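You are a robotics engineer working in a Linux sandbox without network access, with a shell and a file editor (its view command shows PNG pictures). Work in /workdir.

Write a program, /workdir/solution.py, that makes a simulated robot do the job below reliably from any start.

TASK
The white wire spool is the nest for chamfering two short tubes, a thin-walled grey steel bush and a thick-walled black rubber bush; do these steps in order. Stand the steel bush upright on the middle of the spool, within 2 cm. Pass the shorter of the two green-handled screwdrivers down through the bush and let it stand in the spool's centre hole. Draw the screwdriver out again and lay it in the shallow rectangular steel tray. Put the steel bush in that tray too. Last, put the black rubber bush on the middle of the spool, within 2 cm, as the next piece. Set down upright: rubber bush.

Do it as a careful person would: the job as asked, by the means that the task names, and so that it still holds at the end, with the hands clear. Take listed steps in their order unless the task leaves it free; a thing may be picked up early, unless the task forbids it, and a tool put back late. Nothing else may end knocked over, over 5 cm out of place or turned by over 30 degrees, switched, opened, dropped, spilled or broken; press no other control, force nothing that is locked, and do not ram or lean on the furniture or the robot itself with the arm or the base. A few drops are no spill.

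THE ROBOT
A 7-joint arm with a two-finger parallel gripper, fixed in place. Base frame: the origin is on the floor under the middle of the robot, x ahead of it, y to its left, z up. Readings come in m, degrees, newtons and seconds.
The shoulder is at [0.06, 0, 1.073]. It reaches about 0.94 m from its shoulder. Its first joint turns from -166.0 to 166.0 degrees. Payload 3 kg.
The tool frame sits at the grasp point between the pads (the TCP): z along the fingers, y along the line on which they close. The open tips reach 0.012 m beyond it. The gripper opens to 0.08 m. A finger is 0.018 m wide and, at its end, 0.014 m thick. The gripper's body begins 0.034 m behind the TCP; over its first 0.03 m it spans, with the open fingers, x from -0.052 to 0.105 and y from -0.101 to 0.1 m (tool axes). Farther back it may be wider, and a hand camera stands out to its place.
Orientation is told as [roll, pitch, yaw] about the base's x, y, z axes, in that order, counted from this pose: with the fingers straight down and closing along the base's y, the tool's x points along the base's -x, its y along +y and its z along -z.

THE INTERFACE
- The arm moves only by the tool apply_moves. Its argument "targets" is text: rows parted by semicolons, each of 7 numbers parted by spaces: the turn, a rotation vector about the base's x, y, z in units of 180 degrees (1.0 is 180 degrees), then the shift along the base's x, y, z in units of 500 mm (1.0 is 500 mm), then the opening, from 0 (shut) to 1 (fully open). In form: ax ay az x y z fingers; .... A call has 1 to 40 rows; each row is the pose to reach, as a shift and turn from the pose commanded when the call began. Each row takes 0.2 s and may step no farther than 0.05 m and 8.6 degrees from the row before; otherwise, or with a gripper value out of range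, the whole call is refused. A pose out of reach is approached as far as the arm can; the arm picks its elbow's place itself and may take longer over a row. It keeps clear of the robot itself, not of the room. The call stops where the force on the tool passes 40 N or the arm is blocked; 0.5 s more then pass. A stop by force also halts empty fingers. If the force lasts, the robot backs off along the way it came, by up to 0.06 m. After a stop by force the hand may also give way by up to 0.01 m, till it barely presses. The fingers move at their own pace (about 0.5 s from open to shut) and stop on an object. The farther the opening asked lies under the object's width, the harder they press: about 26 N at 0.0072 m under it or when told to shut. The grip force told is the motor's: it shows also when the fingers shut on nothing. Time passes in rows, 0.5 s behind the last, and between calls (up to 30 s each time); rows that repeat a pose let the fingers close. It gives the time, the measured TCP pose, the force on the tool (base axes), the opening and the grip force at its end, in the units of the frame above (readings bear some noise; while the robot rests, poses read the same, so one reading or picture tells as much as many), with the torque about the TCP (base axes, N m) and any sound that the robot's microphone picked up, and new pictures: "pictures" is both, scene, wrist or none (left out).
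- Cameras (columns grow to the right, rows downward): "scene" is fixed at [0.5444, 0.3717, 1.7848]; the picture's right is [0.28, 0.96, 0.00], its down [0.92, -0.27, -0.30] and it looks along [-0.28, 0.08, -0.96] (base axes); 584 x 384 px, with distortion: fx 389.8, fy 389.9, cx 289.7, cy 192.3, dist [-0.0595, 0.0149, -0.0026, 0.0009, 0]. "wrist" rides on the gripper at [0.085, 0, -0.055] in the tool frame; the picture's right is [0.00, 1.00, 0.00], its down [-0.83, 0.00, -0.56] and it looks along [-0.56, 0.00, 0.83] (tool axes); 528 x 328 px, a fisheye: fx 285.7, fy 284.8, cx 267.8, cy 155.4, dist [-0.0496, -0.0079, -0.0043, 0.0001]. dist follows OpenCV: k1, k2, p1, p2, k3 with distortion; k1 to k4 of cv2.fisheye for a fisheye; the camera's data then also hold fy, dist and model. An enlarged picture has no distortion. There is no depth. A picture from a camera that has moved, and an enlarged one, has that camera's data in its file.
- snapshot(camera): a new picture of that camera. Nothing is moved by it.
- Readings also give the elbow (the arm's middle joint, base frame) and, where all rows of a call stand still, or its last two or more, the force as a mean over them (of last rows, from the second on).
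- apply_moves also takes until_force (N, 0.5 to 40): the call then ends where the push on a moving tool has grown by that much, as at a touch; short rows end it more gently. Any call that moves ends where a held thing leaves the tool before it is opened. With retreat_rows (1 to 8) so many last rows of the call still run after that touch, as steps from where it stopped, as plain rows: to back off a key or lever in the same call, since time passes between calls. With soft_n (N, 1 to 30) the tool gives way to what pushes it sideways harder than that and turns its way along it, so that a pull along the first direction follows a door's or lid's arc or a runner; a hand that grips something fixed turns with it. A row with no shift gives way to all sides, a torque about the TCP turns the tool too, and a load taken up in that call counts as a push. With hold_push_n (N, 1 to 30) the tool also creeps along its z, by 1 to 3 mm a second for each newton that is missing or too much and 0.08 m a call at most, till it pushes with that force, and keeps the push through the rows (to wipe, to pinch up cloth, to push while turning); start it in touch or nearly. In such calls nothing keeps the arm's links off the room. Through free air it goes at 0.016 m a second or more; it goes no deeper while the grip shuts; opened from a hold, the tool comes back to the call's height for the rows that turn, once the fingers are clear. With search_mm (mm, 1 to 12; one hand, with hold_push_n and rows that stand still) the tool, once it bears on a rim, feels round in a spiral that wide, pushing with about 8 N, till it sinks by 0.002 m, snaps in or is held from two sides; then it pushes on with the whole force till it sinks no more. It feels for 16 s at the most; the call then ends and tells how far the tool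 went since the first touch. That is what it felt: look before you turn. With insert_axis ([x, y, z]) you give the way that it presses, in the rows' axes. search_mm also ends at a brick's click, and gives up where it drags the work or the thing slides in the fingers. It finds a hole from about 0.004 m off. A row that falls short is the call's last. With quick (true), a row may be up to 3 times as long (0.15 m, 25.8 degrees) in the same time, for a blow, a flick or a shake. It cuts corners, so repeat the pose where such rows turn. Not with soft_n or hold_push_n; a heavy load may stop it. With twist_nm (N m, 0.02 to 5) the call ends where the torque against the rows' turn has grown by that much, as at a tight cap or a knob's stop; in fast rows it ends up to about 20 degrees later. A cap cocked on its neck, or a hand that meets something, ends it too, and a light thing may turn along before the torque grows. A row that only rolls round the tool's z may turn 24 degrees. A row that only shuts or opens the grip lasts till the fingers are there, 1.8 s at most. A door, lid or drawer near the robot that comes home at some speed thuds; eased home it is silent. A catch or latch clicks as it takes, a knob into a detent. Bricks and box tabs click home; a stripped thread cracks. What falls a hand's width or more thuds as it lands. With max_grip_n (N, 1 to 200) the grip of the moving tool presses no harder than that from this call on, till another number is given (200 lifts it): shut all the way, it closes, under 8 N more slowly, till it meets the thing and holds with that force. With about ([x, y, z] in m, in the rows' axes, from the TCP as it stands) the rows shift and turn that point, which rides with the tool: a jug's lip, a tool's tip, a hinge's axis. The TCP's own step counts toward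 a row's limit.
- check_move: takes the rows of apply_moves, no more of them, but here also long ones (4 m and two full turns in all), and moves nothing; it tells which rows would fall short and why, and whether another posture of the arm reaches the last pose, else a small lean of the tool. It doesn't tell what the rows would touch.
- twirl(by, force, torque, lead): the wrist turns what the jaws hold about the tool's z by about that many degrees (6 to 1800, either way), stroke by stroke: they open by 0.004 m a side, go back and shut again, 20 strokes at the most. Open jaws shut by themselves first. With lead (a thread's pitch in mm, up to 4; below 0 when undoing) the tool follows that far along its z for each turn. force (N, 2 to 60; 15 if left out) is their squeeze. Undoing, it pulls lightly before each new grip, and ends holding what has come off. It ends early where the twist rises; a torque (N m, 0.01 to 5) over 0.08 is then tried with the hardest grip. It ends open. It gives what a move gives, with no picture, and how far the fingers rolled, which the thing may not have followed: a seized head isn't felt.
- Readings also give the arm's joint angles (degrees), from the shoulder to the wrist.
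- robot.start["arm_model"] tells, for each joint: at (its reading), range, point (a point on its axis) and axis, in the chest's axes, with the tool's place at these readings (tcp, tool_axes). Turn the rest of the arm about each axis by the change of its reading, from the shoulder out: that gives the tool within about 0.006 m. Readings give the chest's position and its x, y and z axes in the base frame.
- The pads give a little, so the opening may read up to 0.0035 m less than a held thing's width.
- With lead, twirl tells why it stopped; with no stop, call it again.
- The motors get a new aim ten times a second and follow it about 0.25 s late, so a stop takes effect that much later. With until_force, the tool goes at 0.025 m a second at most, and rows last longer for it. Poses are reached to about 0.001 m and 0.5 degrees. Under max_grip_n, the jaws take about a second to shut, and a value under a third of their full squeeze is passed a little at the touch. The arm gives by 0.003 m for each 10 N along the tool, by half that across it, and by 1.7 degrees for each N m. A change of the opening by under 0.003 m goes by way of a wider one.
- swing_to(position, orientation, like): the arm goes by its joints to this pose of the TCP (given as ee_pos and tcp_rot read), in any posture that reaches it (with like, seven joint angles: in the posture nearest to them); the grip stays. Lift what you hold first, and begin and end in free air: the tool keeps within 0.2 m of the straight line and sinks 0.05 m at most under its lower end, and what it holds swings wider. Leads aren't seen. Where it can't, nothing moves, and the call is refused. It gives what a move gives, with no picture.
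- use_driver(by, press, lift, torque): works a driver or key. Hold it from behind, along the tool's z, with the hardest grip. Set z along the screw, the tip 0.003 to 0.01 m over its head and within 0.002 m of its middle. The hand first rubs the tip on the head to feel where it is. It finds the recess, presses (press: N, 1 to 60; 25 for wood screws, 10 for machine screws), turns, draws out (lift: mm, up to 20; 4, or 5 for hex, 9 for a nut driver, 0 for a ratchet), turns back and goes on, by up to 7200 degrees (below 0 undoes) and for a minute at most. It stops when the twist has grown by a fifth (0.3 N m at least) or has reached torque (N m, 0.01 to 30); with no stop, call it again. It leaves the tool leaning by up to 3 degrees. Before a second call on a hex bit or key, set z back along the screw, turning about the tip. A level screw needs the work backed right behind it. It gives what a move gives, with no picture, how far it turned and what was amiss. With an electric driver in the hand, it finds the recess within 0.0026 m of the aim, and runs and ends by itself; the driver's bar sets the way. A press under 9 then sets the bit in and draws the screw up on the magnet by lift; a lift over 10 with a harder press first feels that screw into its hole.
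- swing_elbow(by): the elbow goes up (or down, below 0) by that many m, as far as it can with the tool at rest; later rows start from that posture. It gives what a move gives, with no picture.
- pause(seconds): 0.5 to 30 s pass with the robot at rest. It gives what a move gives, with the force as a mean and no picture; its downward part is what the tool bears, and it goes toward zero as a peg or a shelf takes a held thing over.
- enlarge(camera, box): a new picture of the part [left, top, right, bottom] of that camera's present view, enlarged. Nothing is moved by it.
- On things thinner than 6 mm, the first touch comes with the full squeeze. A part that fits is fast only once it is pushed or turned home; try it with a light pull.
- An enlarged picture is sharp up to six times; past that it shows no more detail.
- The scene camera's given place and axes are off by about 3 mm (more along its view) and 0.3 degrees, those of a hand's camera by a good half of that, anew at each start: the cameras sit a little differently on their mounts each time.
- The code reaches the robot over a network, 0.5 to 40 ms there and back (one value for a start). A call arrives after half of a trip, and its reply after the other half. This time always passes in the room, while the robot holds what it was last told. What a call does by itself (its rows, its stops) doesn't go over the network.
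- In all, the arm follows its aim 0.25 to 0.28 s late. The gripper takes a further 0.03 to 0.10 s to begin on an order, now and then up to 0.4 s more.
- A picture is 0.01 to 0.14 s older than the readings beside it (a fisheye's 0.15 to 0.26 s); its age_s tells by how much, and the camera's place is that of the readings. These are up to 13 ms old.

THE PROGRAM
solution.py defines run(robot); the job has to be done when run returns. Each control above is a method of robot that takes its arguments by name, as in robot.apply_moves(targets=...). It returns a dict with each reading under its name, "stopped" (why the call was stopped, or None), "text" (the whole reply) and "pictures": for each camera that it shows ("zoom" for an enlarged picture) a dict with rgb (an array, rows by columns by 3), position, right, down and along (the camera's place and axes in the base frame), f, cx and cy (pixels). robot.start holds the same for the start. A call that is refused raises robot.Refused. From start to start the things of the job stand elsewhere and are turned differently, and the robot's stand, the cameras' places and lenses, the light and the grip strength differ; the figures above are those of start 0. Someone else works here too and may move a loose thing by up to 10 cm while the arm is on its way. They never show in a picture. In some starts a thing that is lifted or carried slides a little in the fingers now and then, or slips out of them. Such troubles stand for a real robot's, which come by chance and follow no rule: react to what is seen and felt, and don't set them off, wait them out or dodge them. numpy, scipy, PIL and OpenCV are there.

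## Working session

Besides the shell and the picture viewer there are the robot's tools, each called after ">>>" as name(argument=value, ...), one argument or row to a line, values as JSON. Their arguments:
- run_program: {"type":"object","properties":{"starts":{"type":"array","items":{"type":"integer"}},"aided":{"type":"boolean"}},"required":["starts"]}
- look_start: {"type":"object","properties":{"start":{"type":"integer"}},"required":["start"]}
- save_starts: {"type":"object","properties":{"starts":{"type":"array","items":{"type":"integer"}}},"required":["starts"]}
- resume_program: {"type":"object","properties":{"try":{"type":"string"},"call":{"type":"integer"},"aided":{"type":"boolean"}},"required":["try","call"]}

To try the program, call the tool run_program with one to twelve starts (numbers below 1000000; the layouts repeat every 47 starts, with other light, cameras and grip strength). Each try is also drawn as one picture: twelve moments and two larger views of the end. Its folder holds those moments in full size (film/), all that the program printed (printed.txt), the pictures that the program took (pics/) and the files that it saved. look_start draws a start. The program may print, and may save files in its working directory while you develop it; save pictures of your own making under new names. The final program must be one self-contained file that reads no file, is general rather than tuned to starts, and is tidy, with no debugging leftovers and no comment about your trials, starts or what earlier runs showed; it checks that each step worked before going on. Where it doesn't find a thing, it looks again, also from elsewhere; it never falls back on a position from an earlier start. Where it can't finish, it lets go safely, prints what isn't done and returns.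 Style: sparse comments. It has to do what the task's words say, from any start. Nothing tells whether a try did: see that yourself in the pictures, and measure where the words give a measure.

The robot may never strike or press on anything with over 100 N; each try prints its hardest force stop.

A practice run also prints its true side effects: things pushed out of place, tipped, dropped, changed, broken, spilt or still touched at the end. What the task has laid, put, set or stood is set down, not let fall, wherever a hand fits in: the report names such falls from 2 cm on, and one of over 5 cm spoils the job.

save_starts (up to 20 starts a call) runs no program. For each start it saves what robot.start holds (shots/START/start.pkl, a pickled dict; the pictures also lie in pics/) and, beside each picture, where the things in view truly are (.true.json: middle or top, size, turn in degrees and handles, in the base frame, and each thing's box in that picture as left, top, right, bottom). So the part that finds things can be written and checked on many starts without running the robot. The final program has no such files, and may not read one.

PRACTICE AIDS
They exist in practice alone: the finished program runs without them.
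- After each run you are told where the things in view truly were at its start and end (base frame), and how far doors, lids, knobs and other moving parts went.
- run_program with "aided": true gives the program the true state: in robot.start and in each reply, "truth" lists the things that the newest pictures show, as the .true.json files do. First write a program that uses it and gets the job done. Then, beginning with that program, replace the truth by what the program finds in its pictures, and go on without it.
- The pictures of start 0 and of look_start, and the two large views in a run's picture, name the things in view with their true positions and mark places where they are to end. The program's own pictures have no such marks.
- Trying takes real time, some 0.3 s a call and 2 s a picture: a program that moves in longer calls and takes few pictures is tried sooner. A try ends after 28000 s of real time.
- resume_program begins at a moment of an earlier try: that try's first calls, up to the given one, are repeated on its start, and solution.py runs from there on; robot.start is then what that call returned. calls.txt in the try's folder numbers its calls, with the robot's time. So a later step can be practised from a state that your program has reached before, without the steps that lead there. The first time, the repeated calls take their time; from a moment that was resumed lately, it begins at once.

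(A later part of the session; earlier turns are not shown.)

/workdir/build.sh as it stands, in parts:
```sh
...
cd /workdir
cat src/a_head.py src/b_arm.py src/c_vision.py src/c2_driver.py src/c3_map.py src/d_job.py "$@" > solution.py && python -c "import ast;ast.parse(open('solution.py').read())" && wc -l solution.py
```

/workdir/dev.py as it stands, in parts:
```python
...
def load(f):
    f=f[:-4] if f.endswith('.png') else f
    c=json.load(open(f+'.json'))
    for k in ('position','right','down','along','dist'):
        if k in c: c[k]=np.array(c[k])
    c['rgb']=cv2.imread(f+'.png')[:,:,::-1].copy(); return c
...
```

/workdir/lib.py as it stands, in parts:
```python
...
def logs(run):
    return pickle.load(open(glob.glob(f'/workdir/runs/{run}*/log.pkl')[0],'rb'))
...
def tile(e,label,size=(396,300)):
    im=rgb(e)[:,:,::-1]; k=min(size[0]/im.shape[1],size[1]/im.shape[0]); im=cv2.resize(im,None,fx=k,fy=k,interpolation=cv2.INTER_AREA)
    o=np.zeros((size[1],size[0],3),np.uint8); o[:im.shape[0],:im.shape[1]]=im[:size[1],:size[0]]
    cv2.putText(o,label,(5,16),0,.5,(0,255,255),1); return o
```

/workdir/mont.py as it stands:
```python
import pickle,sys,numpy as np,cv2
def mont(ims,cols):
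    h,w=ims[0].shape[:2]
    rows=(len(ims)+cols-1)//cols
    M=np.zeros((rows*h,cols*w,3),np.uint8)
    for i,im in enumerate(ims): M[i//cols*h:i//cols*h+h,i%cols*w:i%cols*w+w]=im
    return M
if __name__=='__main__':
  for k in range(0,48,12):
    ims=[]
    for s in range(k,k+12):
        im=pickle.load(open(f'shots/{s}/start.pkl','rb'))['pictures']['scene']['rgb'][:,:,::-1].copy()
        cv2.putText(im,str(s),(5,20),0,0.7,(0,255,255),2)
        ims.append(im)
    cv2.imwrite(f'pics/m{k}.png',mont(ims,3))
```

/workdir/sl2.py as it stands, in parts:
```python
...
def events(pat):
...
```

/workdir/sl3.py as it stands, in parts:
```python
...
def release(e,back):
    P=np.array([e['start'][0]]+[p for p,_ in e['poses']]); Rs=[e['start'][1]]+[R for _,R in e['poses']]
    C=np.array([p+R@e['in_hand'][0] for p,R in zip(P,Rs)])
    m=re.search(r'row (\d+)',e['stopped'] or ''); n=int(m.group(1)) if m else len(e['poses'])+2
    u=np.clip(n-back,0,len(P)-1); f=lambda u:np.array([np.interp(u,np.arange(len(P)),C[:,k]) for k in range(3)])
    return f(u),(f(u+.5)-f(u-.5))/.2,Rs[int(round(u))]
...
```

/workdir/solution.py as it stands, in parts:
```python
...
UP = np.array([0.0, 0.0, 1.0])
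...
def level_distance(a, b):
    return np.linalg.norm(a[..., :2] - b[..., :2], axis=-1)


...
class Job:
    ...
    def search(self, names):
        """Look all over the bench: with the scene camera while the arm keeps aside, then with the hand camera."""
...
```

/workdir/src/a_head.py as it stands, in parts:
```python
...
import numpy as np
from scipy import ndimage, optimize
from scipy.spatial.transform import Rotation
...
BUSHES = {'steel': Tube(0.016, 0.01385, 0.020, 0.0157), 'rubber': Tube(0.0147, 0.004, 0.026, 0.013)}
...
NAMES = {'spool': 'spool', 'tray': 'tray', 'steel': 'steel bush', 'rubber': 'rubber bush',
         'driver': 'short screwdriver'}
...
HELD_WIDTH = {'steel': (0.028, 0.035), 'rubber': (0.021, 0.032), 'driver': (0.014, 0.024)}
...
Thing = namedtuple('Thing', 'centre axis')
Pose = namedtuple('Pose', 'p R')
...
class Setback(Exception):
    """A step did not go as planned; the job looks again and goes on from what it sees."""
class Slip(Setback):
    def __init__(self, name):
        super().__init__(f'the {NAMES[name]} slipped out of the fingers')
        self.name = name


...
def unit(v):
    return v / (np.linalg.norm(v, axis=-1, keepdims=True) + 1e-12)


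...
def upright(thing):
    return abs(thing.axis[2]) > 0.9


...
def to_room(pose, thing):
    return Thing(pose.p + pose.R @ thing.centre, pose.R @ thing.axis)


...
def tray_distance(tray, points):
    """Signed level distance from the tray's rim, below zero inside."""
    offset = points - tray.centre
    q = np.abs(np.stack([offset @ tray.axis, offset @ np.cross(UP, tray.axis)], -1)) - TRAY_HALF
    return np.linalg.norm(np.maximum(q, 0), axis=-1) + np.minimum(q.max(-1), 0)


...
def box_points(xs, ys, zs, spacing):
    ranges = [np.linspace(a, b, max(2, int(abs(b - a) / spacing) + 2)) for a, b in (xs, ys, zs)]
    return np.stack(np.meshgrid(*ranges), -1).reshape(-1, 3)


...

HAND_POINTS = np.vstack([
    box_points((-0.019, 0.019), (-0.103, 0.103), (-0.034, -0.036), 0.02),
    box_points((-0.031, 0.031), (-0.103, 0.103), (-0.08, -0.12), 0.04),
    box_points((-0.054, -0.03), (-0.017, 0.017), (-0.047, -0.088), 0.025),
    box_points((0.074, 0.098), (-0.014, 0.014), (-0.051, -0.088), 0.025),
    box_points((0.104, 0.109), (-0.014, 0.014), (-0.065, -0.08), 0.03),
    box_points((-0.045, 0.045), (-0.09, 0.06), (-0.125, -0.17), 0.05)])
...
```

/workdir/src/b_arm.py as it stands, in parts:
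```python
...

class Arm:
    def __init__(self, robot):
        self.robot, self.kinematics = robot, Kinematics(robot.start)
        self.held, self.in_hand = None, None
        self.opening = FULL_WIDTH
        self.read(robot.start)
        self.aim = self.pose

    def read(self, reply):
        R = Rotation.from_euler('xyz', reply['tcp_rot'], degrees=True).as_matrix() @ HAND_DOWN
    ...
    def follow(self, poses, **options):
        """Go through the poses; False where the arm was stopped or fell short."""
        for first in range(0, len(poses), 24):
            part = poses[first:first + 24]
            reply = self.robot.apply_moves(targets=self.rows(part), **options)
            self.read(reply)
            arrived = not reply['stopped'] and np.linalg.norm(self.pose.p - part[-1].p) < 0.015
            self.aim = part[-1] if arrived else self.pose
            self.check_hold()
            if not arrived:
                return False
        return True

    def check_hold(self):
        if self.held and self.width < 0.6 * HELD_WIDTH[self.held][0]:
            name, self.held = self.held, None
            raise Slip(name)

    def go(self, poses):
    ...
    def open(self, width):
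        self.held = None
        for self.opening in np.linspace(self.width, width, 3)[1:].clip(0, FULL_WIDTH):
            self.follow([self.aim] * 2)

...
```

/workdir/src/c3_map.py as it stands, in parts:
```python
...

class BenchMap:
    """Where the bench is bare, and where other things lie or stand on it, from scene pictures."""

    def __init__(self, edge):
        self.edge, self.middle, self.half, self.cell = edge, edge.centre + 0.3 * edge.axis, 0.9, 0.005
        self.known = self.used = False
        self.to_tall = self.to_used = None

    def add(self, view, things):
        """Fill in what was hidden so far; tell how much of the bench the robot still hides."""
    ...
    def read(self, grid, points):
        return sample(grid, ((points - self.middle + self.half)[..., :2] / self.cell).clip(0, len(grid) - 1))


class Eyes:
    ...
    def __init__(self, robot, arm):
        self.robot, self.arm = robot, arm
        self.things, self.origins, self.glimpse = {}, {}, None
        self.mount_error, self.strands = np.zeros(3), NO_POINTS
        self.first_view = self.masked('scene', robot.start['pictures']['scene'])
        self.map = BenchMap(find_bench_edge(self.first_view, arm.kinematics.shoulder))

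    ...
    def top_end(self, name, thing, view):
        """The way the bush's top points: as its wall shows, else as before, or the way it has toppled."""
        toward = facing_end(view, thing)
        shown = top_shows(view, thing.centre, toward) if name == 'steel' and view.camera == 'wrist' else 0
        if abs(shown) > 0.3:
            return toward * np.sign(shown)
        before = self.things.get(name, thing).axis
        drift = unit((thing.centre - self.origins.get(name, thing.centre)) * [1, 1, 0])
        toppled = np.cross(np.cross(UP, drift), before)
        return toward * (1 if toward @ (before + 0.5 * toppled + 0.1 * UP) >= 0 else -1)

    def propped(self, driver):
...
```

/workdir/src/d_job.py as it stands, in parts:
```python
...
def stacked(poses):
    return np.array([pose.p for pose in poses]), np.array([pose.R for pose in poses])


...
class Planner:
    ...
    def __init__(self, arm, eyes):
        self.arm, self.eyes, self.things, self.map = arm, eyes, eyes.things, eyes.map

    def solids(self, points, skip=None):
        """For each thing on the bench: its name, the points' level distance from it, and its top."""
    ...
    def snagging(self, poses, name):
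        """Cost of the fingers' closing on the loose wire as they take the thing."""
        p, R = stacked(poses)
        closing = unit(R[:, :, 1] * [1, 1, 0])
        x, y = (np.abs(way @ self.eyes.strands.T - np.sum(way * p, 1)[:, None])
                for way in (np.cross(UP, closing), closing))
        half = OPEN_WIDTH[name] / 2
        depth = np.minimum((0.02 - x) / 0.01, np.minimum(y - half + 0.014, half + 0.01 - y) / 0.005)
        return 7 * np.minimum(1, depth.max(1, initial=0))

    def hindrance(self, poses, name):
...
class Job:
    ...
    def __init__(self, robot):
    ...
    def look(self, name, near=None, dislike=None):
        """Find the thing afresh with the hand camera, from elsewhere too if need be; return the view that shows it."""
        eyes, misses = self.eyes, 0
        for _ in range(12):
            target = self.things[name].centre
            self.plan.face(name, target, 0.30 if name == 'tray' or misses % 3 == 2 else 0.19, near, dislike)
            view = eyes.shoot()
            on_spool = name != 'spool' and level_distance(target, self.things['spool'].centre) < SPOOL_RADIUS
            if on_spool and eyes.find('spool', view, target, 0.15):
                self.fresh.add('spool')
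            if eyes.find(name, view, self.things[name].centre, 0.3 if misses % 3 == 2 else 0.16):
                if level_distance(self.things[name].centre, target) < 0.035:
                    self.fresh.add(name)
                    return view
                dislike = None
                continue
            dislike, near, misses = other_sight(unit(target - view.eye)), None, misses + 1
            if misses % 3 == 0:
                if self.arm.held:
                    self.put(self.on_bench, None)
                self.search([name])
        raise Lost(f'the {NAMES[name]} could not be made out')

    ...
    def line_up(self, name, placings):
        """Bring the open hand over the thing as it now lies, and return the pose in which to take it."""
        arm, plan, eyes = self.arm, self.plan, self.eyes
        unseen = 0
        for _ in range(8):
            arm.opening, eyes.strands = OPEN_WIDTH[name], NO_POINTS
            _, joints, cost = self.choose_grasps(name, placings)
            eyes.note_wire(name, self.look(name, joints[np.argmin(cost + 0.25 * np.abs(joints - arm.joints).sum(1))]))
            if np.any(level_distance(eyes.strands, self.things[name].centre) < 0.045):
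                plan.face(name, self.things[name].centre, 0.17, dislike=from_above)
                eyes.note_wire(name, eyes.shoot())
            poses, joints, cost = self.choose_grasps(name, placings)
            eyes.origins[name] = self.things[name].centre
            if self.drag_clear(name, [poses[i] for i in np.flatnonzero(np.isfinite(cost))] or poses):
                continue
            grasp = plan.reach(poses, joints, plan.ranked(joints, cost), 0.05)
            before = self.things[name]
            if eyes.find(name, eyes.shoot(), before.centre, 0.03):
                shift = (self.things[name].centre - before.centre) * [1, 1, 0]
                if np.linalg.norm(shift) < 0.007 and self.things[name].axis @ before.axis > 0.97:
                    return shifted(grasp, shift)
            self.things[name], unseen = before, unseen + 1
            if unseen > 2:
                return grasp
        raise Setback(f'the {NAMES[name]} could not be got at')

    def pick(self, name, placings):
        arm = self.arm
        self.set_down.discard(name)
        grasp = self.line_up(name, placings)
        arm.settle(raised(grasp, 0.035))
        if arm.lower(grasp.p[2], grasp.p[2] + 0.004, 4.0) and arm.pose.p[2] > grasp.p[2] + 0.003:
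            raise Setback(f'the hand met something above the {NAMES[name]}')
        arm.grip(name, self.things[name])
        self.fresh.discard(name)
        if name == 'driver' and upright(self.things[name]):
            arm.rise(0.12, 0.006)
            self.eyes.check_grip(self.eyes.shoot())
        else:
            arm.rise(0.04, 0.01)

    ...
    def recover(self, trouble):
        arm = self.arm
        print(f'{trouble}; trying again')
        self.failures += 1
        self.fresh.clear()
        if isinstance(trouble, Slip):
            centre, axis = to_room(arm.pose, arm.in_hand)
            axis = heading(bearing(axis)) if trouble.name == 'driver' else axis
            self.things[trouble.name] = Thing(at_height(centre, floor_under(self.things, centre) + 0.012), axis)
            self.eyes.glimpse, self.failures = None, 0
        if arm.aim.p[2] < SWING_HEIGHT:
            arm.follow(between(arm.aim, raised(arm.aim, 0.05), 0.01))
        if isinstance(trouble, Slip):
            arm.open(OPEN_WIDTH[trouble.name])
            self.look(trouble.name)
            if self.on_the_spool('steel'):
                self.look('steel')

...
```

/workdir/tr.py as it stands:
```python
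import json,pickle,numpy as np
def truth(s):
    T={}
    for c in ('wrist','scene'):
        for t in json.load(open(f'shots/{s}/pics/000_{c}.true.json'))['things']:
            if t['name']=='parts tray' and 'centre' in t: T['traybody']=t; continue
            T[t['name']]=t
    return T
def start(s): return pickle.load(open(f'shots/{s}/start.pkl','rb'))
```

```bash
cd /workdir && cp old/final_022.py solution.py; for d in runs/026_*; do echo $d lifts $(grep -c " grip " $d/log.txt) slips $(grep -c SLIPTEXT $d/log.txt) "|" $(grep -h "trying again\|Giving" $d/log.txt | grep -v slipped | sort | uniq -c | tr '\n' ';' | cut -c1-260); done; cat > sl4.py <<'E'
from sl2 import *
def path(e):
    P=np.array([e['start'][0]]+[p for p,_ in e['poses']]); Rs=[e['start'][1]]+[R for _,R in e['poses']]
    return P,Rs,np.array([p+R@e['in_hand'][0] for p,R in zip(P,Rs)])
def cases(pats):
    out=[]
    for pat in pats:
      for o in events(pat):
        e,g,a=o['e'],o['g'],o['after']
        if not a or not g['true'] or np.linalg.norm(np.array(a['true']['centre'])-a['est'][0])>.01: continue
        m=re.search(r'row (\d+)',e['stopped'] or ''); o['row']=int(m.group(1)) if m else None
        o['stood']=abs(g['true']['tilt']-90)>60
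        bf=(g['true']['tilt']>90)!=(g['est'][1][2]<0) if o['stood'] else None
        o['top']=None
        if o['stand'] is not None and bf is not None:
            af=(o['stand']['true']['tilt']>90)!=(o['stand']['est'][1][2]<0)
            if o['stand'] is a: o['top']=UP*(1 if (a['true']['tilt']>90)==bf else -1)
            else: o['top']=a['est'][1]*(1 if af==bf else -1)
        o['land']=np.array(a['true']['centre']); out.append(o)
    return out
if __name__=='__main__':
    cs=cases(['025','026']); print(len(cs))
    for o in cs:
        e=o['e']; P,Rs,C=path(e)
        if level_distance(C,C[0]).max()<.01: continue
        n=o['row']; U=np.linspace(0,len(P)-1,400); f=lambda A:np.stack([np.interp(U,np.arange(len(P)),A[:,k]) for k in range(3)],1)
        ue=U[np.argmin(np.linalg.norm(f(P)-e['end'][0],axis=1))]; dl=level_distance(f(C),o['land']); ul=U[np.argmin(dl)]
        print('%-12s t%4.0f row %4s/%2d dur %.2f end@%.1f near@%.1f off %3.0f h %3.0f tilt %3d stood %d top %s'%(o['run'],e['t1'],n,len(e['poses']),e['t1']-e['t0'],ue,ul,dl.min()*1e3,(np.interp(ue-4,np.arange(len(P)),C[:,2])-o['land'][2])*1e3,o['after']['true']['tilt'],o['stood'],None if o['top'] is None else o['top'].round(1)))
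E
python sl4.py
```

```text
runs/026_start24 lifts 13 slips 1 |
runs/026_start285 lifts 61 slips 13 |
runs/026_start292 lifts 31 slips 11 | 10 the hand met something above the rubber bush; trying again;
runs/026_start295 lifts 71 slips 19 |
runs/026_start297 lifts 31 slips 6 |
runs/026_start298 lifts 26 slips 4 |
runs/026_start299 lifts 63 slips 11 |
runs/026_start305 lifts 71 slips 19 |
runs/026_start313 lifts 67 slips 18 |
runs/026_start34 lifts 46 slips 8 |
108
025_start24  t 165 row    9/14 dur 2.40 end@7.3 near@2.7 off  20 h  75 tilt  90 stood 1 top [-0.1 -1.  -0. ]
025_start285 t  49 row    7/12 dur 2.00 end@5.3 near@1.0 off  57 h  62 tilt  90 stood 1 top [0.8 0.6 0. ]
025_start299 t 106 row    7/14 dur 2.00 end@5.6 near@0.0 off  47 h  67 tilt  90 stood 1 top [-0. -1. -0.]
025_start299 t 217 row   11/13 dur 2.80 end@9.5 near@6.0 off  33 h  75 tilt  90 stood 1 top [-0.1  1.   0. ]
025_start299 t 833 row   13/24 dur 3.30 end@11.3 near@24.0 off  67 h 112 tilt  90 stood 1 top [0.9 0.4 0. ]
025_start34  t  44 row   10/24 dur 2.60 end@8.0 near@6.9 off  37 h  75 tilt 180 stood 1 top [-0. -0. -1.]
026_start285 t 124 row   14/14 dur 3.30 end@12.0 near@8.8 off  38 h  75 tilt 180 stood 1 top [-0. -0. -1.]
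026_start285 t 149 row    7/15 dur 1.90 end@5.0 near@1.0 off  24 h  75 tilt  90 stood 1 top [-0.7  0.7  0. ]
026_start285 t 379 row   13/14 dur 3.10 end@10.8 near@8.5 off   9 h  76 tilt  90 stood 1 top [ 0.2 -1.  -0. ]
026_start285 t 471 row   12/14 dur 3.00 end@10.1 near@10.5 off  18 h  76 tilt  90 stood 1 top [-0.  1.  0.]
026_start285 t 832 row    7/18 dur 2.10 end@5.5 near@2.4 off  25 h  66 tilt  90 stood 1 top [1.  0.1 0. ]
026_start285 t 950 row    7/19 dur 2.00 end@5.1 near@2.6 off  27 h  75 tilt  90 stood 1 top [-0.  1.  0.]
026_start285 t1247 row   13/14 dur 3.10 end@10.8 near@7.8 off  76 h  96 tilt  90 stood 1 top [ 0. -1. -0.]
026_start285 t1751 row   10/15 dur 2.60 end@8.6 near@5.6 off  13 h  75 tilt 180 stood 1 top [0. 0. 1.]
026_start285 t2155 row   10/16 dur 2.60 end@7.9 near@3.8 off   2 h  75 tilt 180 stood 1 top [0. 0. 1.]
026_start292 t 207 row   11/15 dur 2.70 end@9.4 near@3.4 off  80 h  75 tilt  90 stood 1 top [-0. -1. -0.]
026_start292 t 396 row   14/24 dur 3.40 end@12.5 near@7.8 off  26 h  76 tilt 180 stood 0 top None
026_start292 t 683 row   16/16 dur 4.20 end@15.0 near@11.9 off   1 h  75 tilt 180 stood 1 top [0. 0. 1.]
026_start292 t 709 row   15/15 dur 4.00 end@14.0 near@7.9 off   5 h  75 tilt  90 stood 1 top [ 0.9 -0.4 -0. ]
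026_start292 t 840 row   13/15 dur 3.20 end@11.4 near@7.1 off   1 h  75 tilt 180 stood 1 top [0. 0. 1.]
026_start295 t  47 row   12/15 dur 2.80 end@9.8 near@5.8 off  82 h  75 tilt  90 stood 1 top [ 0.5 -0.9 -0. ]
026_start295 t 665 row    9/15 dur 2.40 end@7.7 near@6.4 off   8 h  75 tilt  90 stood 1 top [-0.6 -0.8 -0. ]
026_start295 t 887 row   15/16 dur 3.60 end@13.1 near@8.4 off  14 h  75 tilt  90 stood 1 top [-0.2  1.   0. ]
026_start295 t1081 row   14/14 dur 3.80 end@13.0 near@9.8 off  46 h  75 tilt   0 stood 1 top [-0. -0. -1.]
026_start295 t1103 row   15/15 dur 3.70 end@13.9 near@12.3 off  62 h  75 tilt  90 stood 1 top [ 0.9 -0.5 -0. ]
026_start295 t1294 row   10/16 dur 2.60 end@8.3 near@4.1 off   2 h  75 tilt 180 stood 1 top [0. 0. 1.]
026_start295 t1471 row   10/15 dur 2.50 end@8.3 near@6.4 off  36 h  75 tilt  90 stood 1 top [-1.  -0.2 -0. ]
026_start295 t1553 row   10/13 dur 2.50 end@8.0 near@6.8 off  41 h  79 tilt 180 stood 1 top [-0. -0. -1.]
026_start295 t1665 row   15/15 dur 3.60 end@13.3 near@8.9 off   1 h  75 tilt 180 stood 1 top [0. 0. 1.]
026_start295 t1935 row   12/15 dur 3.00 end@10.6 near@5.3 off  48 h  75 tilt   0 stood 1 top [-0. -0. -1.]
026_start295 t2019 row    9/14 dur 2.40 end@7.6 near@2.5 off  43 h  75 tilt 180 stood 1 top [-0. -0. -1.]
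026_start295 t2046 row   16/16 dur 4.00 end@15.0 near@10.9 off  28 h  75 tilt  90 stood 1 top [0.5 0.8 0. ]
026_start295 t2112 row   11/16 dur 2.80 end@9.6 near@5.8 off  23 h  77 tilt  90 stood 1 top [ 0.2 -1.  -0. ]
026_start297 t 233 row    8/15 dur 2.20 end@6.2 near@4.7 off  41 h  76 tilt  90 stood 1 top [ 0.7 -0.7 -0. ]
026_start297 t 303 row   15/15 dur 3.60 end@13.2 near@9.2 off   1 h  75 tilt 180 stood 1 top [0. 0. 1.]
026_start297 t 517 row    8/19 dur 2.20 end@6.5 near@5.2 off  37 h  75 tilt   0 stood 1 top [-0. -0. -1.]
026_start297 t 574 row   13/21 dur 3.10 end@10.8 near@11.8 off   3 h  92 tilt  90 stood 1 top [0.7 0.7 0. ]
026_start298 t  72 row    8/18 dur 2.20 end@6.3 near@0.0 off  15 h  75 tilt  90 stood 1 top [0.5 0.8 0. ]
026_start298 t 155 row   13/14 dur 3.10 end@10.9 near@6.0 off  14 h  75 tilt  90 stood 1 top [0.5 0.9 0. ]
026_start299 t 126 row    7/18 dur 1.90 end@5.2 near@1.0 off  32 h  72 tilt  90 stood 1 top [ 0.7 -0.7 -0. ]
026_start299 t 552 row    8/15 dur 2.20 end@6.3 near@1.8 off   1 h  75 tilt   0 stood 1 top [0. 0. 1.]
026_start299 t 881 row   10/16 dur 2.40 end@7.8 near@3.6 off  28 h  75 tilt  90 stood 1 top [0.7 0.7 0. ]
026_start299 t1085 row   15/15 dur 4.00 end@14.0 near@11.8 off  36 h  75 tilt  90 stood 1 top [0.9 0.3 0. ]
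026_start299 t1284 row   15/17 dur 3.60 end@13.3 near@9.3 off   1 h  75 tilt   0 stood 1 top [0. 0. 1.]
026_start299 t1366 row    8/16 dur 2.20 end@6.2 near@4.0 off  82 h  75 tilt  90 stood 1 top [-0.4 -0.9 -0. ]
026_start299 t1477 row    8/18 dur 2.10 end@5.8 near@2.1 off   0 h  72 tilt 180 stood 1 top [0. 0. 1.]
026_start299 t1506 row    9/16 dur 2.30 end@6.9 near@5.7 off  39 h  75 tilt   0 stood 1 top [-0. -0. -1.]
026_start305 t  70 row   17/22 dur 3.90 end@14.8 near@16.3 off  28 h 128 tilt  90 stood 1 top None
026_start305 t 140 row   24/24 dur 5.90 end@24.0 near@24.0 off  54 h  78 tilt  90 stood 0 top None
026_start305 t 552 row   14/17 dur 3.50 end@12.5 near@8.5 off   0 h  75 tilt   0 stood 1 top [0. 0. 1.]
026_start305 t 668 row   13/24 dur 3.20 end@10.6 near@6.9 off   1 h  98 tilt   0 stood 1 top [0. 0. 1.]
026_start305 t 696 row   11/11 dur 3.20 end@10.0 near@7.9 off   1 h 114 tilt   0 stood 1 top [0. 0. 1.]
026_start305 t 718 row   13/17 dur 3.20 end@11.5 near@7.5 off   3 h  76 tilt   0 stood 1 top [0. 0. 1.]
026_start305 t 928 row    9/18 dur 2.30 end@6.9 near@1.0 off   3 h 111 tilt   0 stood 1 top [0. 0. 1.]
026_start305 t1017 row   16/17 dur 3.80 end@14.3 near@10.7 off   2 h 118 tilt   0 stood 1 top [0. 0. 1.]
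026_start305 t1136 row None/15 dur 3.60 end@14.0 near@12.1 off  47 h  75 tilt 180 stood 1 top [-0. -0. -1.]
026_start305 t1713 row   16/16 dur 4.30 end@15.0 near@12.7 off   0 h  75 tilt 180 stood 1 top [0. 0. 1.]
026_start313 t 101 row   12/16 dur 3.00 end@10.5 near@6.1 off  97 h 121 tilt  90 stood 1 top [-0.3 -1.  -0. ]
026_start313 t 333 row    8/15 dur 2.10 end@5.8 near@3.6 off   5 h  72 tilt  90 stood 1 top [-0.9  0.4  0. ]
026_start313 t 702 row    8/17 dur 2.20 end@5.9 near@0.0 off   2 h  87 tilt 180 stood 1 top [0. 0. 1.]
026_start313 t 730 row   18/18 dur 4.10 end@16.1 near@12.0 off   4 h  75 tilt 180 stood 1 top [0. 0. 1.]
026_start313 t 915 row None/14 dur 3.50 end@13.0 near@13.0 off  45 h  75 tilt  90 stood 1 top [ 0.9 -0.5 -0. ]
026_start313 t1092 row   12/15 dur 3.10 end@10.6 near@6.9 off  42 h  75 tilt  90 stood 1 top [-0.1  1.   0. ]
026_start313 t1581 row   11/14 dur 2.90 end@9.4 near@6.1 off  15 h  75 tilt  90 stood 1 top None
026_start313 t1609 row   16/19 dur 3.90 end@14.6 near@14.8 off  15 h  80 tilt  90 stood 0 top None
026_start313 t2002 row   12/16 dur 2.90 end@10.1 near@6.1 off   6 h  91 tilt 180 stood 1 top [0. 0. 1.]
026_start34  t 300 row   10/15 dur 2.70 end@8.3 near@4.1 off  41 h  75 tilt  90 stood 1 top None
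026_start34  t 328 row None/24 dur 5.70 end@24.0 near@24.0 off  83 h  85 tilt  90 stood 0 top None
026_start34  t 533 row None/15 dur 3.70 end@14.0 near@13.0 off  20 h  75 tilt  90 stood 1 top [-0.8 -0.6 -0. ]
026_start34  t 719 row   14/14 dur 3.60 end@12.9 near@6.8 off   4 h  75 tilt 180 stood 1 top [-0. -0. -1.]
026_start34  t1010 row   11/14 dur 2.80 end@9.3 near@6.9 off   9 h  75 tilt  90 stood 1 top [ 0.7 -0.8 -0. ]
```

```bash
cd /workdir && cat > sl5.py <<'E'
from sl4 import *
def rel(o,delay=1.78,late=0.9):
    e=o['e']; P,Rs,C=path(e); u=np.clip((e['t1']-e['t0']-(delay if e['stopped'] else late))/.2,0,len(P)-1)
    f=lambda u:np.array([np.interp(u,np.arange(len(P)),C[:,k]) for k in range(3)])
    return f(u),(f(u+.5)-f(u-.5))/.2,Rs[int(round(u))]
if __name__=='__main__':
    cs=cases(['025','026']); pickle.dump(cs,open('cs.pkl','wb'))
    S=[];Ly=[]
    for o in cs:
        if o['top'] is None: continue
        p,v,R=rel(o); d=(o['land']-p)*[1e3,1e3,0]; h=(p[2]-o['land'][2])*1e3
        old=unit((o['land']-o['g']['true']['centre'])*[1,1,0])
        if abs(o['top'][2])>.5: S.append((round(np.linalg.norm(d)),int(o['top'][2]),round(h)))
        else: Ly.append((round(d@o['top']),round(abs(np.cross(d,o['top'])[2])),round(h),round(v@o['top']*1e3),round(abs(R[:,1]@o['top']),1),int(old@o['top']>0),o['run'][4:],round(o['e']['t1']),bool(o['e']['stopped'])))
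    print('same',sorted(s[0] for s in S if s[1]>0)); print('flipped',sorted(s[0] for s in S if s[1]<0))
    print('along, across, h, v_along, |closing.top|, old ok')
    for l in sorted(Ly): print(*l)
    print('new ok',sum(l[0]>0 for l in Ly),'old ok',sum(l[5] for l in Ly),'of',len(Ly))
E
python sl5.py
```

```text
same [0, 1, 1, 1, 1, 1, 1, 1, 1, 1, 1, 1, 2, 2, 2, 2, 2, 2, 2, 2, 2, 2, 2, 2, 2, 3, 3, 3, 3, 3, 3, 3, 3, 4, 4, 4, 4, 5, 6, 7, 7, 7, 8, 9, 12, 12, 27, 35, 242, 247, 254]
flipped [45, 46, 47, 50, 51, 51, 65, 75, 76, 77]
along, across, h, v_along, |closing.top|, old ok
-93 2 75 -34 0.8 0 start299 1366 True
-92 20 76 -106 1.0 0 start285 471 True
-83 7 75 -25 0.3 0 start295 47 True
-81 52 125 55 1.0 0 start313 101 True
-80 9 75 -53 0.6 0 start295 1103 True
-80 28 75 69 0.3 0 start292 207 True
-77 0 94 -65 0.5 0 start297 574 True
-73 1 76 -98 0.6 0 start297 233 True
-65 0 75 99 0.7 1 start292 709 True
-27 76 96 -108 1.0 0 start285 1247 True
-14 55 60 1 0.6 0 start285 49 True
7 65 75 -51 0.3 0 start295 1471 True
10 26 75 -112 0.8 0 start295 2046 True
14 23 78 -43 1.0 0 start295 2112 True
15 42 50 0 1.0 1 start313 915 False
17 18 61 -4 0.5 1 start285 149 True
17 18 75 -64 0.7 1 start298 72 True
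18 8 75 -97 0.2 0 start298 155 True
20 4 50 0 0.4 1 start34 533 False
20 5 75 -91 1.0 0 start295 887 True
20 10 75 -79 1.0 0 start24 165 True
23 1 36 0 0.9 1 start305 784 False
25 0 49 -10 0.6 1 start305 1163 True
25 7 68 5 1.0 1 start285 832 True
28 12 75 2 0.5 1 start299 881 True
29 14 56 2 0.7 1 start299 126 True
30 3 37 0 0.8 1 start305 1263 False
34 1 68 10 0.9 1 start313 333 True
35 13 75 18 0.3 1 start299 217 True
36 15 75 24 0.9 1 start285 950 True
37 20 75 61 0.2 1 start313 1092 True
39 3 75 36 0.5 1 start299 1085 True
41 4 75 111 0.2 1 start34 1010 True
41 17 76 106 0.9 1 start285 379 True
46 10 59 -1 1.0 1 start299 106 True
57 44 75 72 0.7 1 start295 665 True
124 44 111 21 0.3 0 start299 833 True
new ok 26 old ok 20 of 37
```

```bash
cd /workdir && python - <<'E'
from sl5 import *
cs=pickle.load(open('cs.pkl','rb'))
for o in cs:
    if o['top'] is None: continue
    p,v,R=rel(o); d=(o['land']-p)*[1e3,1e3,0]; e=o['e']
    if o['top'][2]>.5 and np.linalg.norm(d)>11: print(o['run'],round(e['t1']),'row',o['row'],len(e['poses']),'dur %.2f'%(e['t1']-e['t0']),d.round(),'rel',p,'land',o['land'],'from',o['g']['true']['centre'],'dt %.1f'%(e['t1']-o['g']['t']),e['opts'])
print([ (o['run'][4:],round(o['e']['t1'])) for o in events('026') if not o['after']])
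E
grep -n "met something above" runs/026_start292/log.txt | head -3; awk '/met something above/{exit} {print}' runs/026_start292/log.txt | tail -22 | cut -c1-160; grep -h -B4 -A3 "40 N\|STOP.*force" runs/026_start285/log.txt runs/026_start305/log.txt | grep -B4 -A3 -i "force on\|passed\|40" | head -0; grep -h STOP runs/026_start285/log.txt runs/026_start305/log.txt | sed 's/row [0-9]*//' | cut -c15-60 | sort | uniq -c
```

```text
026_start285 1751 row 10 15 dur 2.60 [27. 21. -0.] rel [0.643 0.062 0.848] land [0.67  0.083 0.773] from [0.604, 0.01, 0.773] dt 4.4 {}
026_start295 326 row 6 6 dur 2.10 [-18. -20.  -0.] rel [ 0.68  -0.365  0.786] land [ 0.662 -0.385  0.773] from [0.681, -0.365, 0.773] dt 2.1 {}
026_start305 1017 row 16 17 dur 3.80 [ 8. -9. -0.] rel [0.646 0.106 0.889] land [0.654 0.097 0.773] from [0.524, 0.247, 0.773] dt 5.5 {}
026_start305 1656 row 6 6 dur 2.00 [ 100. -233.   -0.] rel [0.503 0.481 0.782] land [0.603 0.248 0.773] from [0.503, 0.482, 0.773] dt 2.0 {}
026_start313 1946 row 6 6 dur 2.00 [-57. 240.  -0.] rel [0.702 0.046 0.782] land [0.645 0.286 0.773] from [0.703, 0.045, 0.773] dt 2.0 {}
026_start313 2002 row 12 16 dur 2.90 [ 3. 12. -0.] rel [0.63  0.361 0.859] land [0.633 0.373 0.773] from [0.645, 0.286, 0.773] dt 4.7 {}
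026_start34 928 row 6 6 dur 2.10 [-137.  199.   -0.] rel [0.524 0.325 0.786] land [0.387 0.524 0.773] from [0.526, 0.325, 0.773] dt 2.1 {}
[('start292', 311)]
669: 947.4 recover the hand met something above the rubber bush (1690s)
670:the hand met something above the rubber bush; trying again
681: 962.3 recover the hand met something above the rubber bush (1714s)
 922.8 SLIPTEXT None | 03, 0.01] gripper_width: 0.0001 gripper_force: 18.7 joint angles: [37.5, 53.9, -1.3, 73.5, 1.3, 52.9, -9.0] elbow: [0.3055, 0.1838, 1.191
 922.8 recover the rubber bush slipped out of the fingers (1646s)
the rubber bush slipped out of the fingers; trying again
 923.6    STOP stopped in row 2: the held thing left the tool; th [0.6589, 0.4444, 0.8179] [0.2, -0.4, 0.0] 0.0001
 925.8 look rubber (1649s)
 928.2     bush #227 0.14 steel lying [0.64  0.461 0.776]
 928.2     bush #228 0.13 steel up [0.746 0.377 0.77 ]
 928.2     bush #229 0.13 steel lying [0.773 0.465 0.776]
 928.2     bush #230 0.60 rubber lying [0.636 0.471 0.773]
 928.2   find rubber #230 True [0.636 0.471 0.773] [-0.68  0.73  0.  ] [-0.5  1.5  0. ] tilt 90 [0.76, 0.786]
 931.1     bush #232 0.44 rubber lying [0.636 0.47  0.773]
 931.1   find rubber #232 True [0.636 0.47  0.773] [-0.67  0.74  0.  ] [-0.3  1.3  0. ] tilt 90 [0.76, 0.786]
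 931.1 pick rubber on_spool (1664s)
 931.1   grasp cost 5.73
 931.1 look rubber (1666s)
 938.0     bush #234 0.66 rubber lying [0.634 0.47  0.773]
 938.0   find rubber #234 True [0.634 0.47  0.773] [-0.68  0.73  0.  ] [-1.9  1.3  0. ] tilt 90 [0.76, 0.786]
 938.0   grasp cost 5.06
 943.1     bush #236 0.57 rubber lying [0.635 0.47  0.773]
 943.1   find rubber #236 True [0.635 0.47  0.773] [-0.68  0.73  0.  ] [-1.5  0.5  0. ] tilt 90 [0.76, 0.786]
 947.4    STOP stopped in row 7: the force on the tool changed by [0.6351, 0.4703, 0.7895] [1.2, -1.0, 1.3] 0.0483
 947.4   lower True 12.6 mm above end
     62  stopped in : the force on the tool changed b 
     46  stopped in : the force on the tool changed by
      1  stopped in : the force on the tool passed it 
      1  stopped in : the force on the tool passed its
     14  stopped in : the held thing left the tool; t 
     16  stopped in : the held thing left the tool; th
```

```bash
cd /workdir && grep -h -B7 -A4 "passed it" runs/026_start285/log.txt runs/026_start305/log.txt | cut -c1-150; grep -h -A1 "STOP" runs/026_start292/log.txt | tail -32 | grep STOP | cut -c60-130 | head -10; python - <<'E'
from lib import *
L=logs('026_start292'); e=L[236]
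print(e['p'],'z axis',e['R'][:,2],'x',e['R'][:,0],'y',e['R'][:,1],e['things']['tray'],[ (t['name'],t.get('centre'),t.get('size')) for t in e['truth'] if 'tub' in t['name'] or 'tray' in t['name']])
p=np.array([0.6351,0.4703,0.7895]); H=p+HAND_POINTS@e['R'].T; tray=Thing(*e['things']['tray'])
print('lowest',H[np.argsort(H[:,2])[:4]], tray_distance(tray,H[np.argsort(H[:,2])[:4]]))
L2=logs('025_start34')
ims=[tile(e,'292'),tile(L[234],'292')]+[tile(L2[k],str(k)) for k in (50,54,58,61,65,68)]
cv2.imwrite('pics/a.png',np.vstack([np.hstack(ims[:4]),np.hstack(ims[4:])])[:,:,::-1])
E
```

```text
1412.8   find rubber #321 True [ 0.693 -0.041  0.773] [-0.19  0.98  0.  ] [ 0.3 -0.7  0. ] tilt 90 [0.76, 0.786]
1412.8   wire #321 60
1421.3   wire #322 20
1421.3   grasp cost 23.46
1421.3   best_drag (array([ 0.005, -0.03 ,  0.   ]), np.float64(1.7907203928321025)) hindrance 18.2
1438.7    STOP stopped in row 8: the force on the tool changed by [0.6932, -0.0406, 0.798] [-0.3, 0.6, 0.2] 0.0002
1438.7   lower True 6.3 mm above end
1440.5    STOP stopped in row 7: the force on the tool passed its [0.6958, -0.06, 0.798] [-0.3, 0.3, 0.3] 0.0002
1440.5   DRAG [ 0.005 -0.03   0.   ] [ 0.696 -0.06   0.798]
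1443.0   grasp cost 8.18
1443.0 look rubber (2472s)
1447.5     bush #324 0.27 steel up [ 0.693 -0.051  0.77 ]
--
1587.1   grasp cost 0.02
1589.5     bush #342 0.71 rubber up [0.469 0.245 0.773]
1589.5   find rubber #342 True [0.469 0.245 0.773] [0. 0. 1.] [-0.2  0.2  0. ] tilt 180 [0.76, 0.786]
1594.1   lower False -0.8 mm above end
1595.6   grip 0.0259 [-0.09   0.     3.198] [-0.002 -0.    -1.   ]
1597.4 put at_home None (2626s)
1601.1   inhand rubber #343 w 0.0259 [-0.09   0.     3.198] ang -90.1 toolerr (array([ 0.636, -0.073,  0.098]), 'tilt', 180, [0.81, 0.836])
1607.3    STOP stopped in row 10: the force on the tool passed it [0.2675, 0.4051, 0.7761] [0.2, 0.0, 0.0] 0.0259
1607.3   lower True 11.9 mm above end
1607.3 let_go (2645s)
1612.0 look rubber (2651s)
1613.7     bush #345 0.72 rubber up [0.267 0.406 0.773]
ged by [0.6351, 0.4703, 0.7895] [1.2, -1.0, 1.3] 0.0483
ged by [0.6331, 0.4711, 0.7896] [-0.2, -0.3, 1.1] 0.0483
ged by [0.6342, 0.4687, 0.7898] [-1.9, 0.2, 1.1] 0.0483
ged by [0.6348, 0.4695, 0.7897] [-1.0, 0.0, 0.8] 0.0483
ged by [0.6347, 0.4695, 0.7897] [0.3, -0.3, 1.0] 0.0483
ged by [0.6343, 0.4708, 0.7895] [-0.5, 0.1, 1.3] 0.0483
ged by [0.6354, 0.4688, 0.7897] [-0.8, -0.4, 0.4] 0.0483
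ged by [0.6351, 0.4703, 0.7896] [-0.3, -0.3, 1.2] 0.0483
ged by [0.6349, 0.47, 0.7898] [0.3, -1.1, 1.6] 0.0483
ged by [0.6339, 0.4704, 0.7897] [0.1, -0.9, 1.6] 0.0483
[0.633 0.47  0.828] z axis [ 0.486 -0.517 -0.705] x [ 0.48  -0.516  0.71 ] y [-0.731 -0.683 -0.002] (array([0.563, 0.636, 0.785]), array([-0.708,  0.706,  0.   ])) [('parts tray', None, [0.214, 0.144]), ('plastic tub', [0.75, 0.523, 0.803], [0.108, 0.105, 0.087]), ('parts tray', [0.566, 0.636, 0.772], [0.22, 0.15, 0.025])]
lowest [[0.574 0.511 0.784]
 [0.586 0.522 0.784]
 [0.599 0.534 0.784]
 [0.564 0.521 0.799]] [ 0.006 -0.011 -0.013  0.005]
```

View /workdir/pics/a.png

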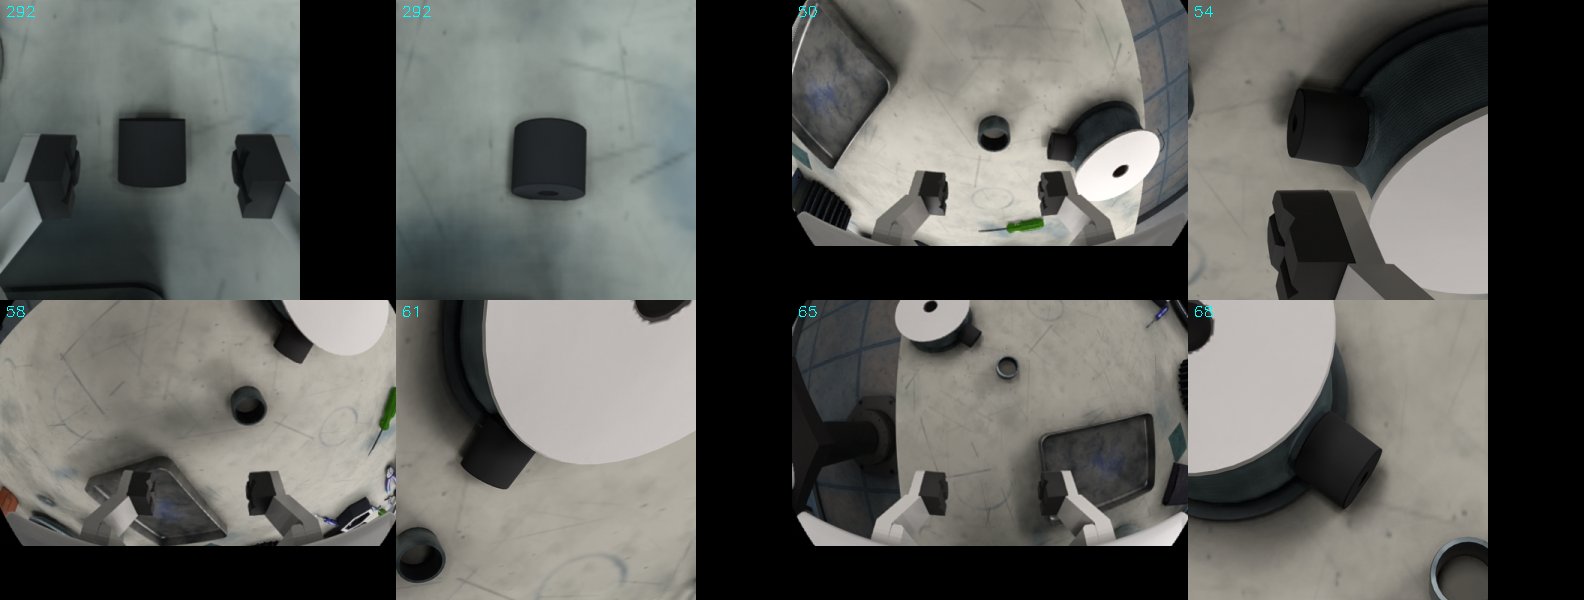

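```bash
cd /workdir && python - <<'E'
import re
def sub(f,a,b):
    s=open(f).read(); assert s.count(a)==1,(f,a,s.count(a)); open(f,'w').write(s.replace(a,b))
A,B,M,J='src/a_head.py','src/b_arm.py','src/c3_map.py','src/d_job.py'
sub(A,"""    def __init__(self, name):
        super().__init__(f'the {NAMES[name]} slipped out of the fingers')
        self.name = name
""","""    def __init__(self, name, release):
        super().__init__(f'the {NAMES[name]} slipped out of the fingers')
        self.name, self.release = name, release
""")
sub(A,"from scipy import ndimage, optimize","from scipy import interpolate, ndimage, optimize")
s=open(A).read()+open(B).read(); print('HAND' , 'HAND_POINTS = ' in open(A).read(), 'HAND_POINTS = ' in open(B).read())
H=A if 'HAND_POINTS = ' in open(A).read() else B
sub(H,"""    box_points((-0.054, -0.03), (-0.017, 0.017), (-0.047, -0.088), 0.025),
""","""    box_points((-0.054, -0.03), (-0.017, 0.017), (-0.047, -0.088), 0.025),
    np.linspace((-0.054, -0.017, -0.047), (-0.054, 0.017, -0.047), 7),
""")
sub(B,"""class Arm:
""",'''def before_stop(way, rest):
    """Where on its way the hand was when the cause arose that brought it to rest; a stop takes some rows to act."""
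    points = interpolate.make_interp_spline(np.arange(len(way)), [pose.p for pose in way], k=1)
    rows = np.arange(0, len(way) - 0.95, 0.1)
    row = rows[np.argmin(np.linalg.norm(points(rows) - rest.p, axis=1))]
    row = max(0, row - (4.0 if row < len(way) - 2.3 else 2.7))
    return Pose(points(row), way[round(row)].R)


class Arm:
''')
sub(B,"""            part = poses[first:first + 24]
""","""            start, part = self.aim, poses[first:first + 24]
""")
sub(B,"""            self.check_hold()
            if not arrived:""","""            self.check_hold([start] + part if reply['stopped'] else None)
            if not arrived:""")
sub(B,"""    def check_hold(self):
        if self.held and self.width < 0.6 * HELD_WIDTH[self.held][0]:
            name, self.held = self.held, None
            raise Slip(name)
""","""    def check_hold(self, way=None):
        if self.held and self.width < 0.6 * HELD_WIDTH[self.held][0]:
            name, self.held = self.held, None
            raise Slip(name, to_room(before_stop(way, self.pose) if way else self.pose, self.in_hand))
""")
sub(M,"""class BenchMap:
""",'''def tumbled(release, thing):
    """A fallen bush's axis if it skidded a little, then turned a quarter for each side's length that it went on."""
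    drift = (thing.centre - release.centre) * [1, 1, 0]
    if upright(release) and not upright(thing):
        drift = (drift @ thing.axis) * thing.axis
    quarters = np.clip((np.linalg.norm(drift) - 0.009) / BUSHES['rubber'].height, 0.1, 4.5)
    return Rotation.from_rotvec(np.cross(UP, unit(drift)) * quarters * np.pi / 2).apply(release.axis)


class BenchMap:
''')
sub(M,"self.things, self.origins, self.glimpse = {}, {}, None","self.things, self.releases, self.glimpse = {}, {}, None")
sub(M,'''as its wall shows, else as before, or the way it has toppled."""''','''as its wall shows, else as it has tumbled or toppled, else as before."""''')
sub(M,"""        before = self.things.get(name, thing).axis
        drift = unit((thing.centre - self.origins.get(name, thing.centre)) * [1, 1, 0])
        toppled = np.cross(np.cross(UP, drift), before)
        return toward * (1 if toward @ (before + 0.5 * toppled + 0.1 * UP) >= 0 else -1)
""","""        if name in self.releases:
            likely = tumbled(self.releases[name], thing)
        else:
            centre, before = self.things.get(name, thing)
            likely = before + 0.5 * np.cross(np.cross(UP, unit(thing.centre - centre)), before) + 0.1 * UP
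        return toward * (1 if toward @ likely >= 0 else -1)
""")
sub(J,"            eyes.origins[name] = self.things[name].centre\n","")
sub(J,"""                    self.fresh.add(name)
                    return view
""","""                    self.fresh.add(name)
                    eyes.releases.pop(name, None)
                    return view
""")
sub(J,"""            centre, axis = to_room(arm.pose, arm.in_hand)
            axis = heading""","""            centre, axis = self.eyes.releases[trouble.name] = trouble.release
            axis = heading""")
sub(J,"""        self.arm, self.eyes, self.things, self.map = arm, eyes, eyes.things, eyes.map
""","""        self.arm, self.eyes, self.things, self.map = arm, eyes, eyes.things, eyes.map
        self.blocked = []
""")
sub(J,'''        """Cost of the fingers' closing on the loose wire as they take the thing."""
        p, R = stacked(poses)
''','''        """Cost of the fingers' closing on the loose wire, and of coming down where the hand has met something."""
        p, R = stacked(poses)
        again = sum((level_distance(p, pose.p) < 0.015) & (np.linalg.norm(R - pose.R, axis=(1, 2)) < 0.2)
                    for pose in self.blocked)
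''')
sub(J,"        return 7 * np.minimum(1, depth.max(1, initial=0))\n","        return 7 * np.minimum(1, depth.max(1, initial=0)) + 5 * again\n")
sub(J,"""            raise Setback(f'the hand met something above the {NAMES[name]}')
""","""            self.plan.blocked.append(grasp)
            raise Setback(f'the hand met something above the {NAMES[name]}')
""")
E
grep -n "origins" src/*.py; python - <<'E'
import sys; sys.path.insert(0,'/workdir')
from sl5 import *
cs=pickle.load(open('cs.pkl','rb')); bad=[]; n=0
for o in cs:
    if o['top'] is None: continue
    e=o['e']; way=[Pose(*e['start'])]+[Pose(*x) for x in e['poses']]; end=Pose(*e['end'])
    r=to_room(before_stop(way,end) if e['stopped'] else end,Thing(*e['in_hand']))
    th=Thing(*o['after']['est']); 
    if level_distance(th.centre,r.centre)>.2: continue
    ok=tumbled(r,th)@o['top']>0; n+=1
    if not ok: bad.append((o['run'],round(e['t1']),o['row'],len(e['poses']),o['top'].round(1),((th.centre-r.centre)*1e3).round(),r.axis.round(1)))
print(n,len(bad)); [print(*b) for b in bad]
E
```

```text
HAND True False
95 2
025_start285 49 7 12 [0.8 0.6 0. ] [ 21. -53. -63.] [ 0. -0.  1.]
026_start285 1247 13 14 [ 0. -1. -0.] [ 75.  24. -96.] [0. 0. 1.]
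```

```bash
cd /workdir && ls && cat build.sh && wc -l src/*.py && diff -rq src old/src_021
```

```text
args.txt
base.py
build.sh
chk.py
cs.pkl
dev.py
hv.py
kin.py
lg.sh
lib.py
logv.py
mont.py
old
pics
runs
sh.py
shots
sl2.py
sl3.py
sl4.py
sl5.py
slips.py
solution.py
src
start0
stood.py
summ.py
summ.txt
t1.py
t10.py
t11.py
t12.py
t13.py
t14.py
t15.py
t16.py
t17.py
t18.py
t19.py
t2.py
t20.pkl
t20.py
t21.py
t22.py
t23.py
t24.py
t25.py
t26.py
t27.py
t28.py
t29.py
t3.py
t30.pkl
t30.py
t31.pkl
t31.py
t32.pkl
t32.py
t33.py
t34.py
t35.py
t4.py
t40.py
t41.py
t42.py
t43.py
t44.py
t45.py
t5.py
t6.py
t7.py
t8.py
t9.py
tr.py
um.py
#!/bin/bash
cd /workdir
cat src/a_head.py src/b_arm.py src/c_vision.py src/c2_driver.py src/c3_map.py src/d_job.py "$@" > solution.py && python -c "import ast;ast.parse(open('solution.py').read())" && wc -l solution.py
   161 src/a_head.py
   189 src/b_arm.py
   118 src/c2_driver.py
   272 src/c3_map.py
   412 src/c_vision.py
   695 src/d_job.py
    15 src/t_ends.py
    80 src/t_log.py
    62 src/t_slip.py
    59 src/t_truth.py
  2063 total
Files src/a_head.py and old/src_021/a_head.py differ
Files src/b_arm.py and old/src_021/b_arm.py differ
Files src/c3_map.py and old/src_021/c3_map.py differ
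Files src/d_job.py and old/src_021/d_job.py differ
Only in src: t_slip.py
```

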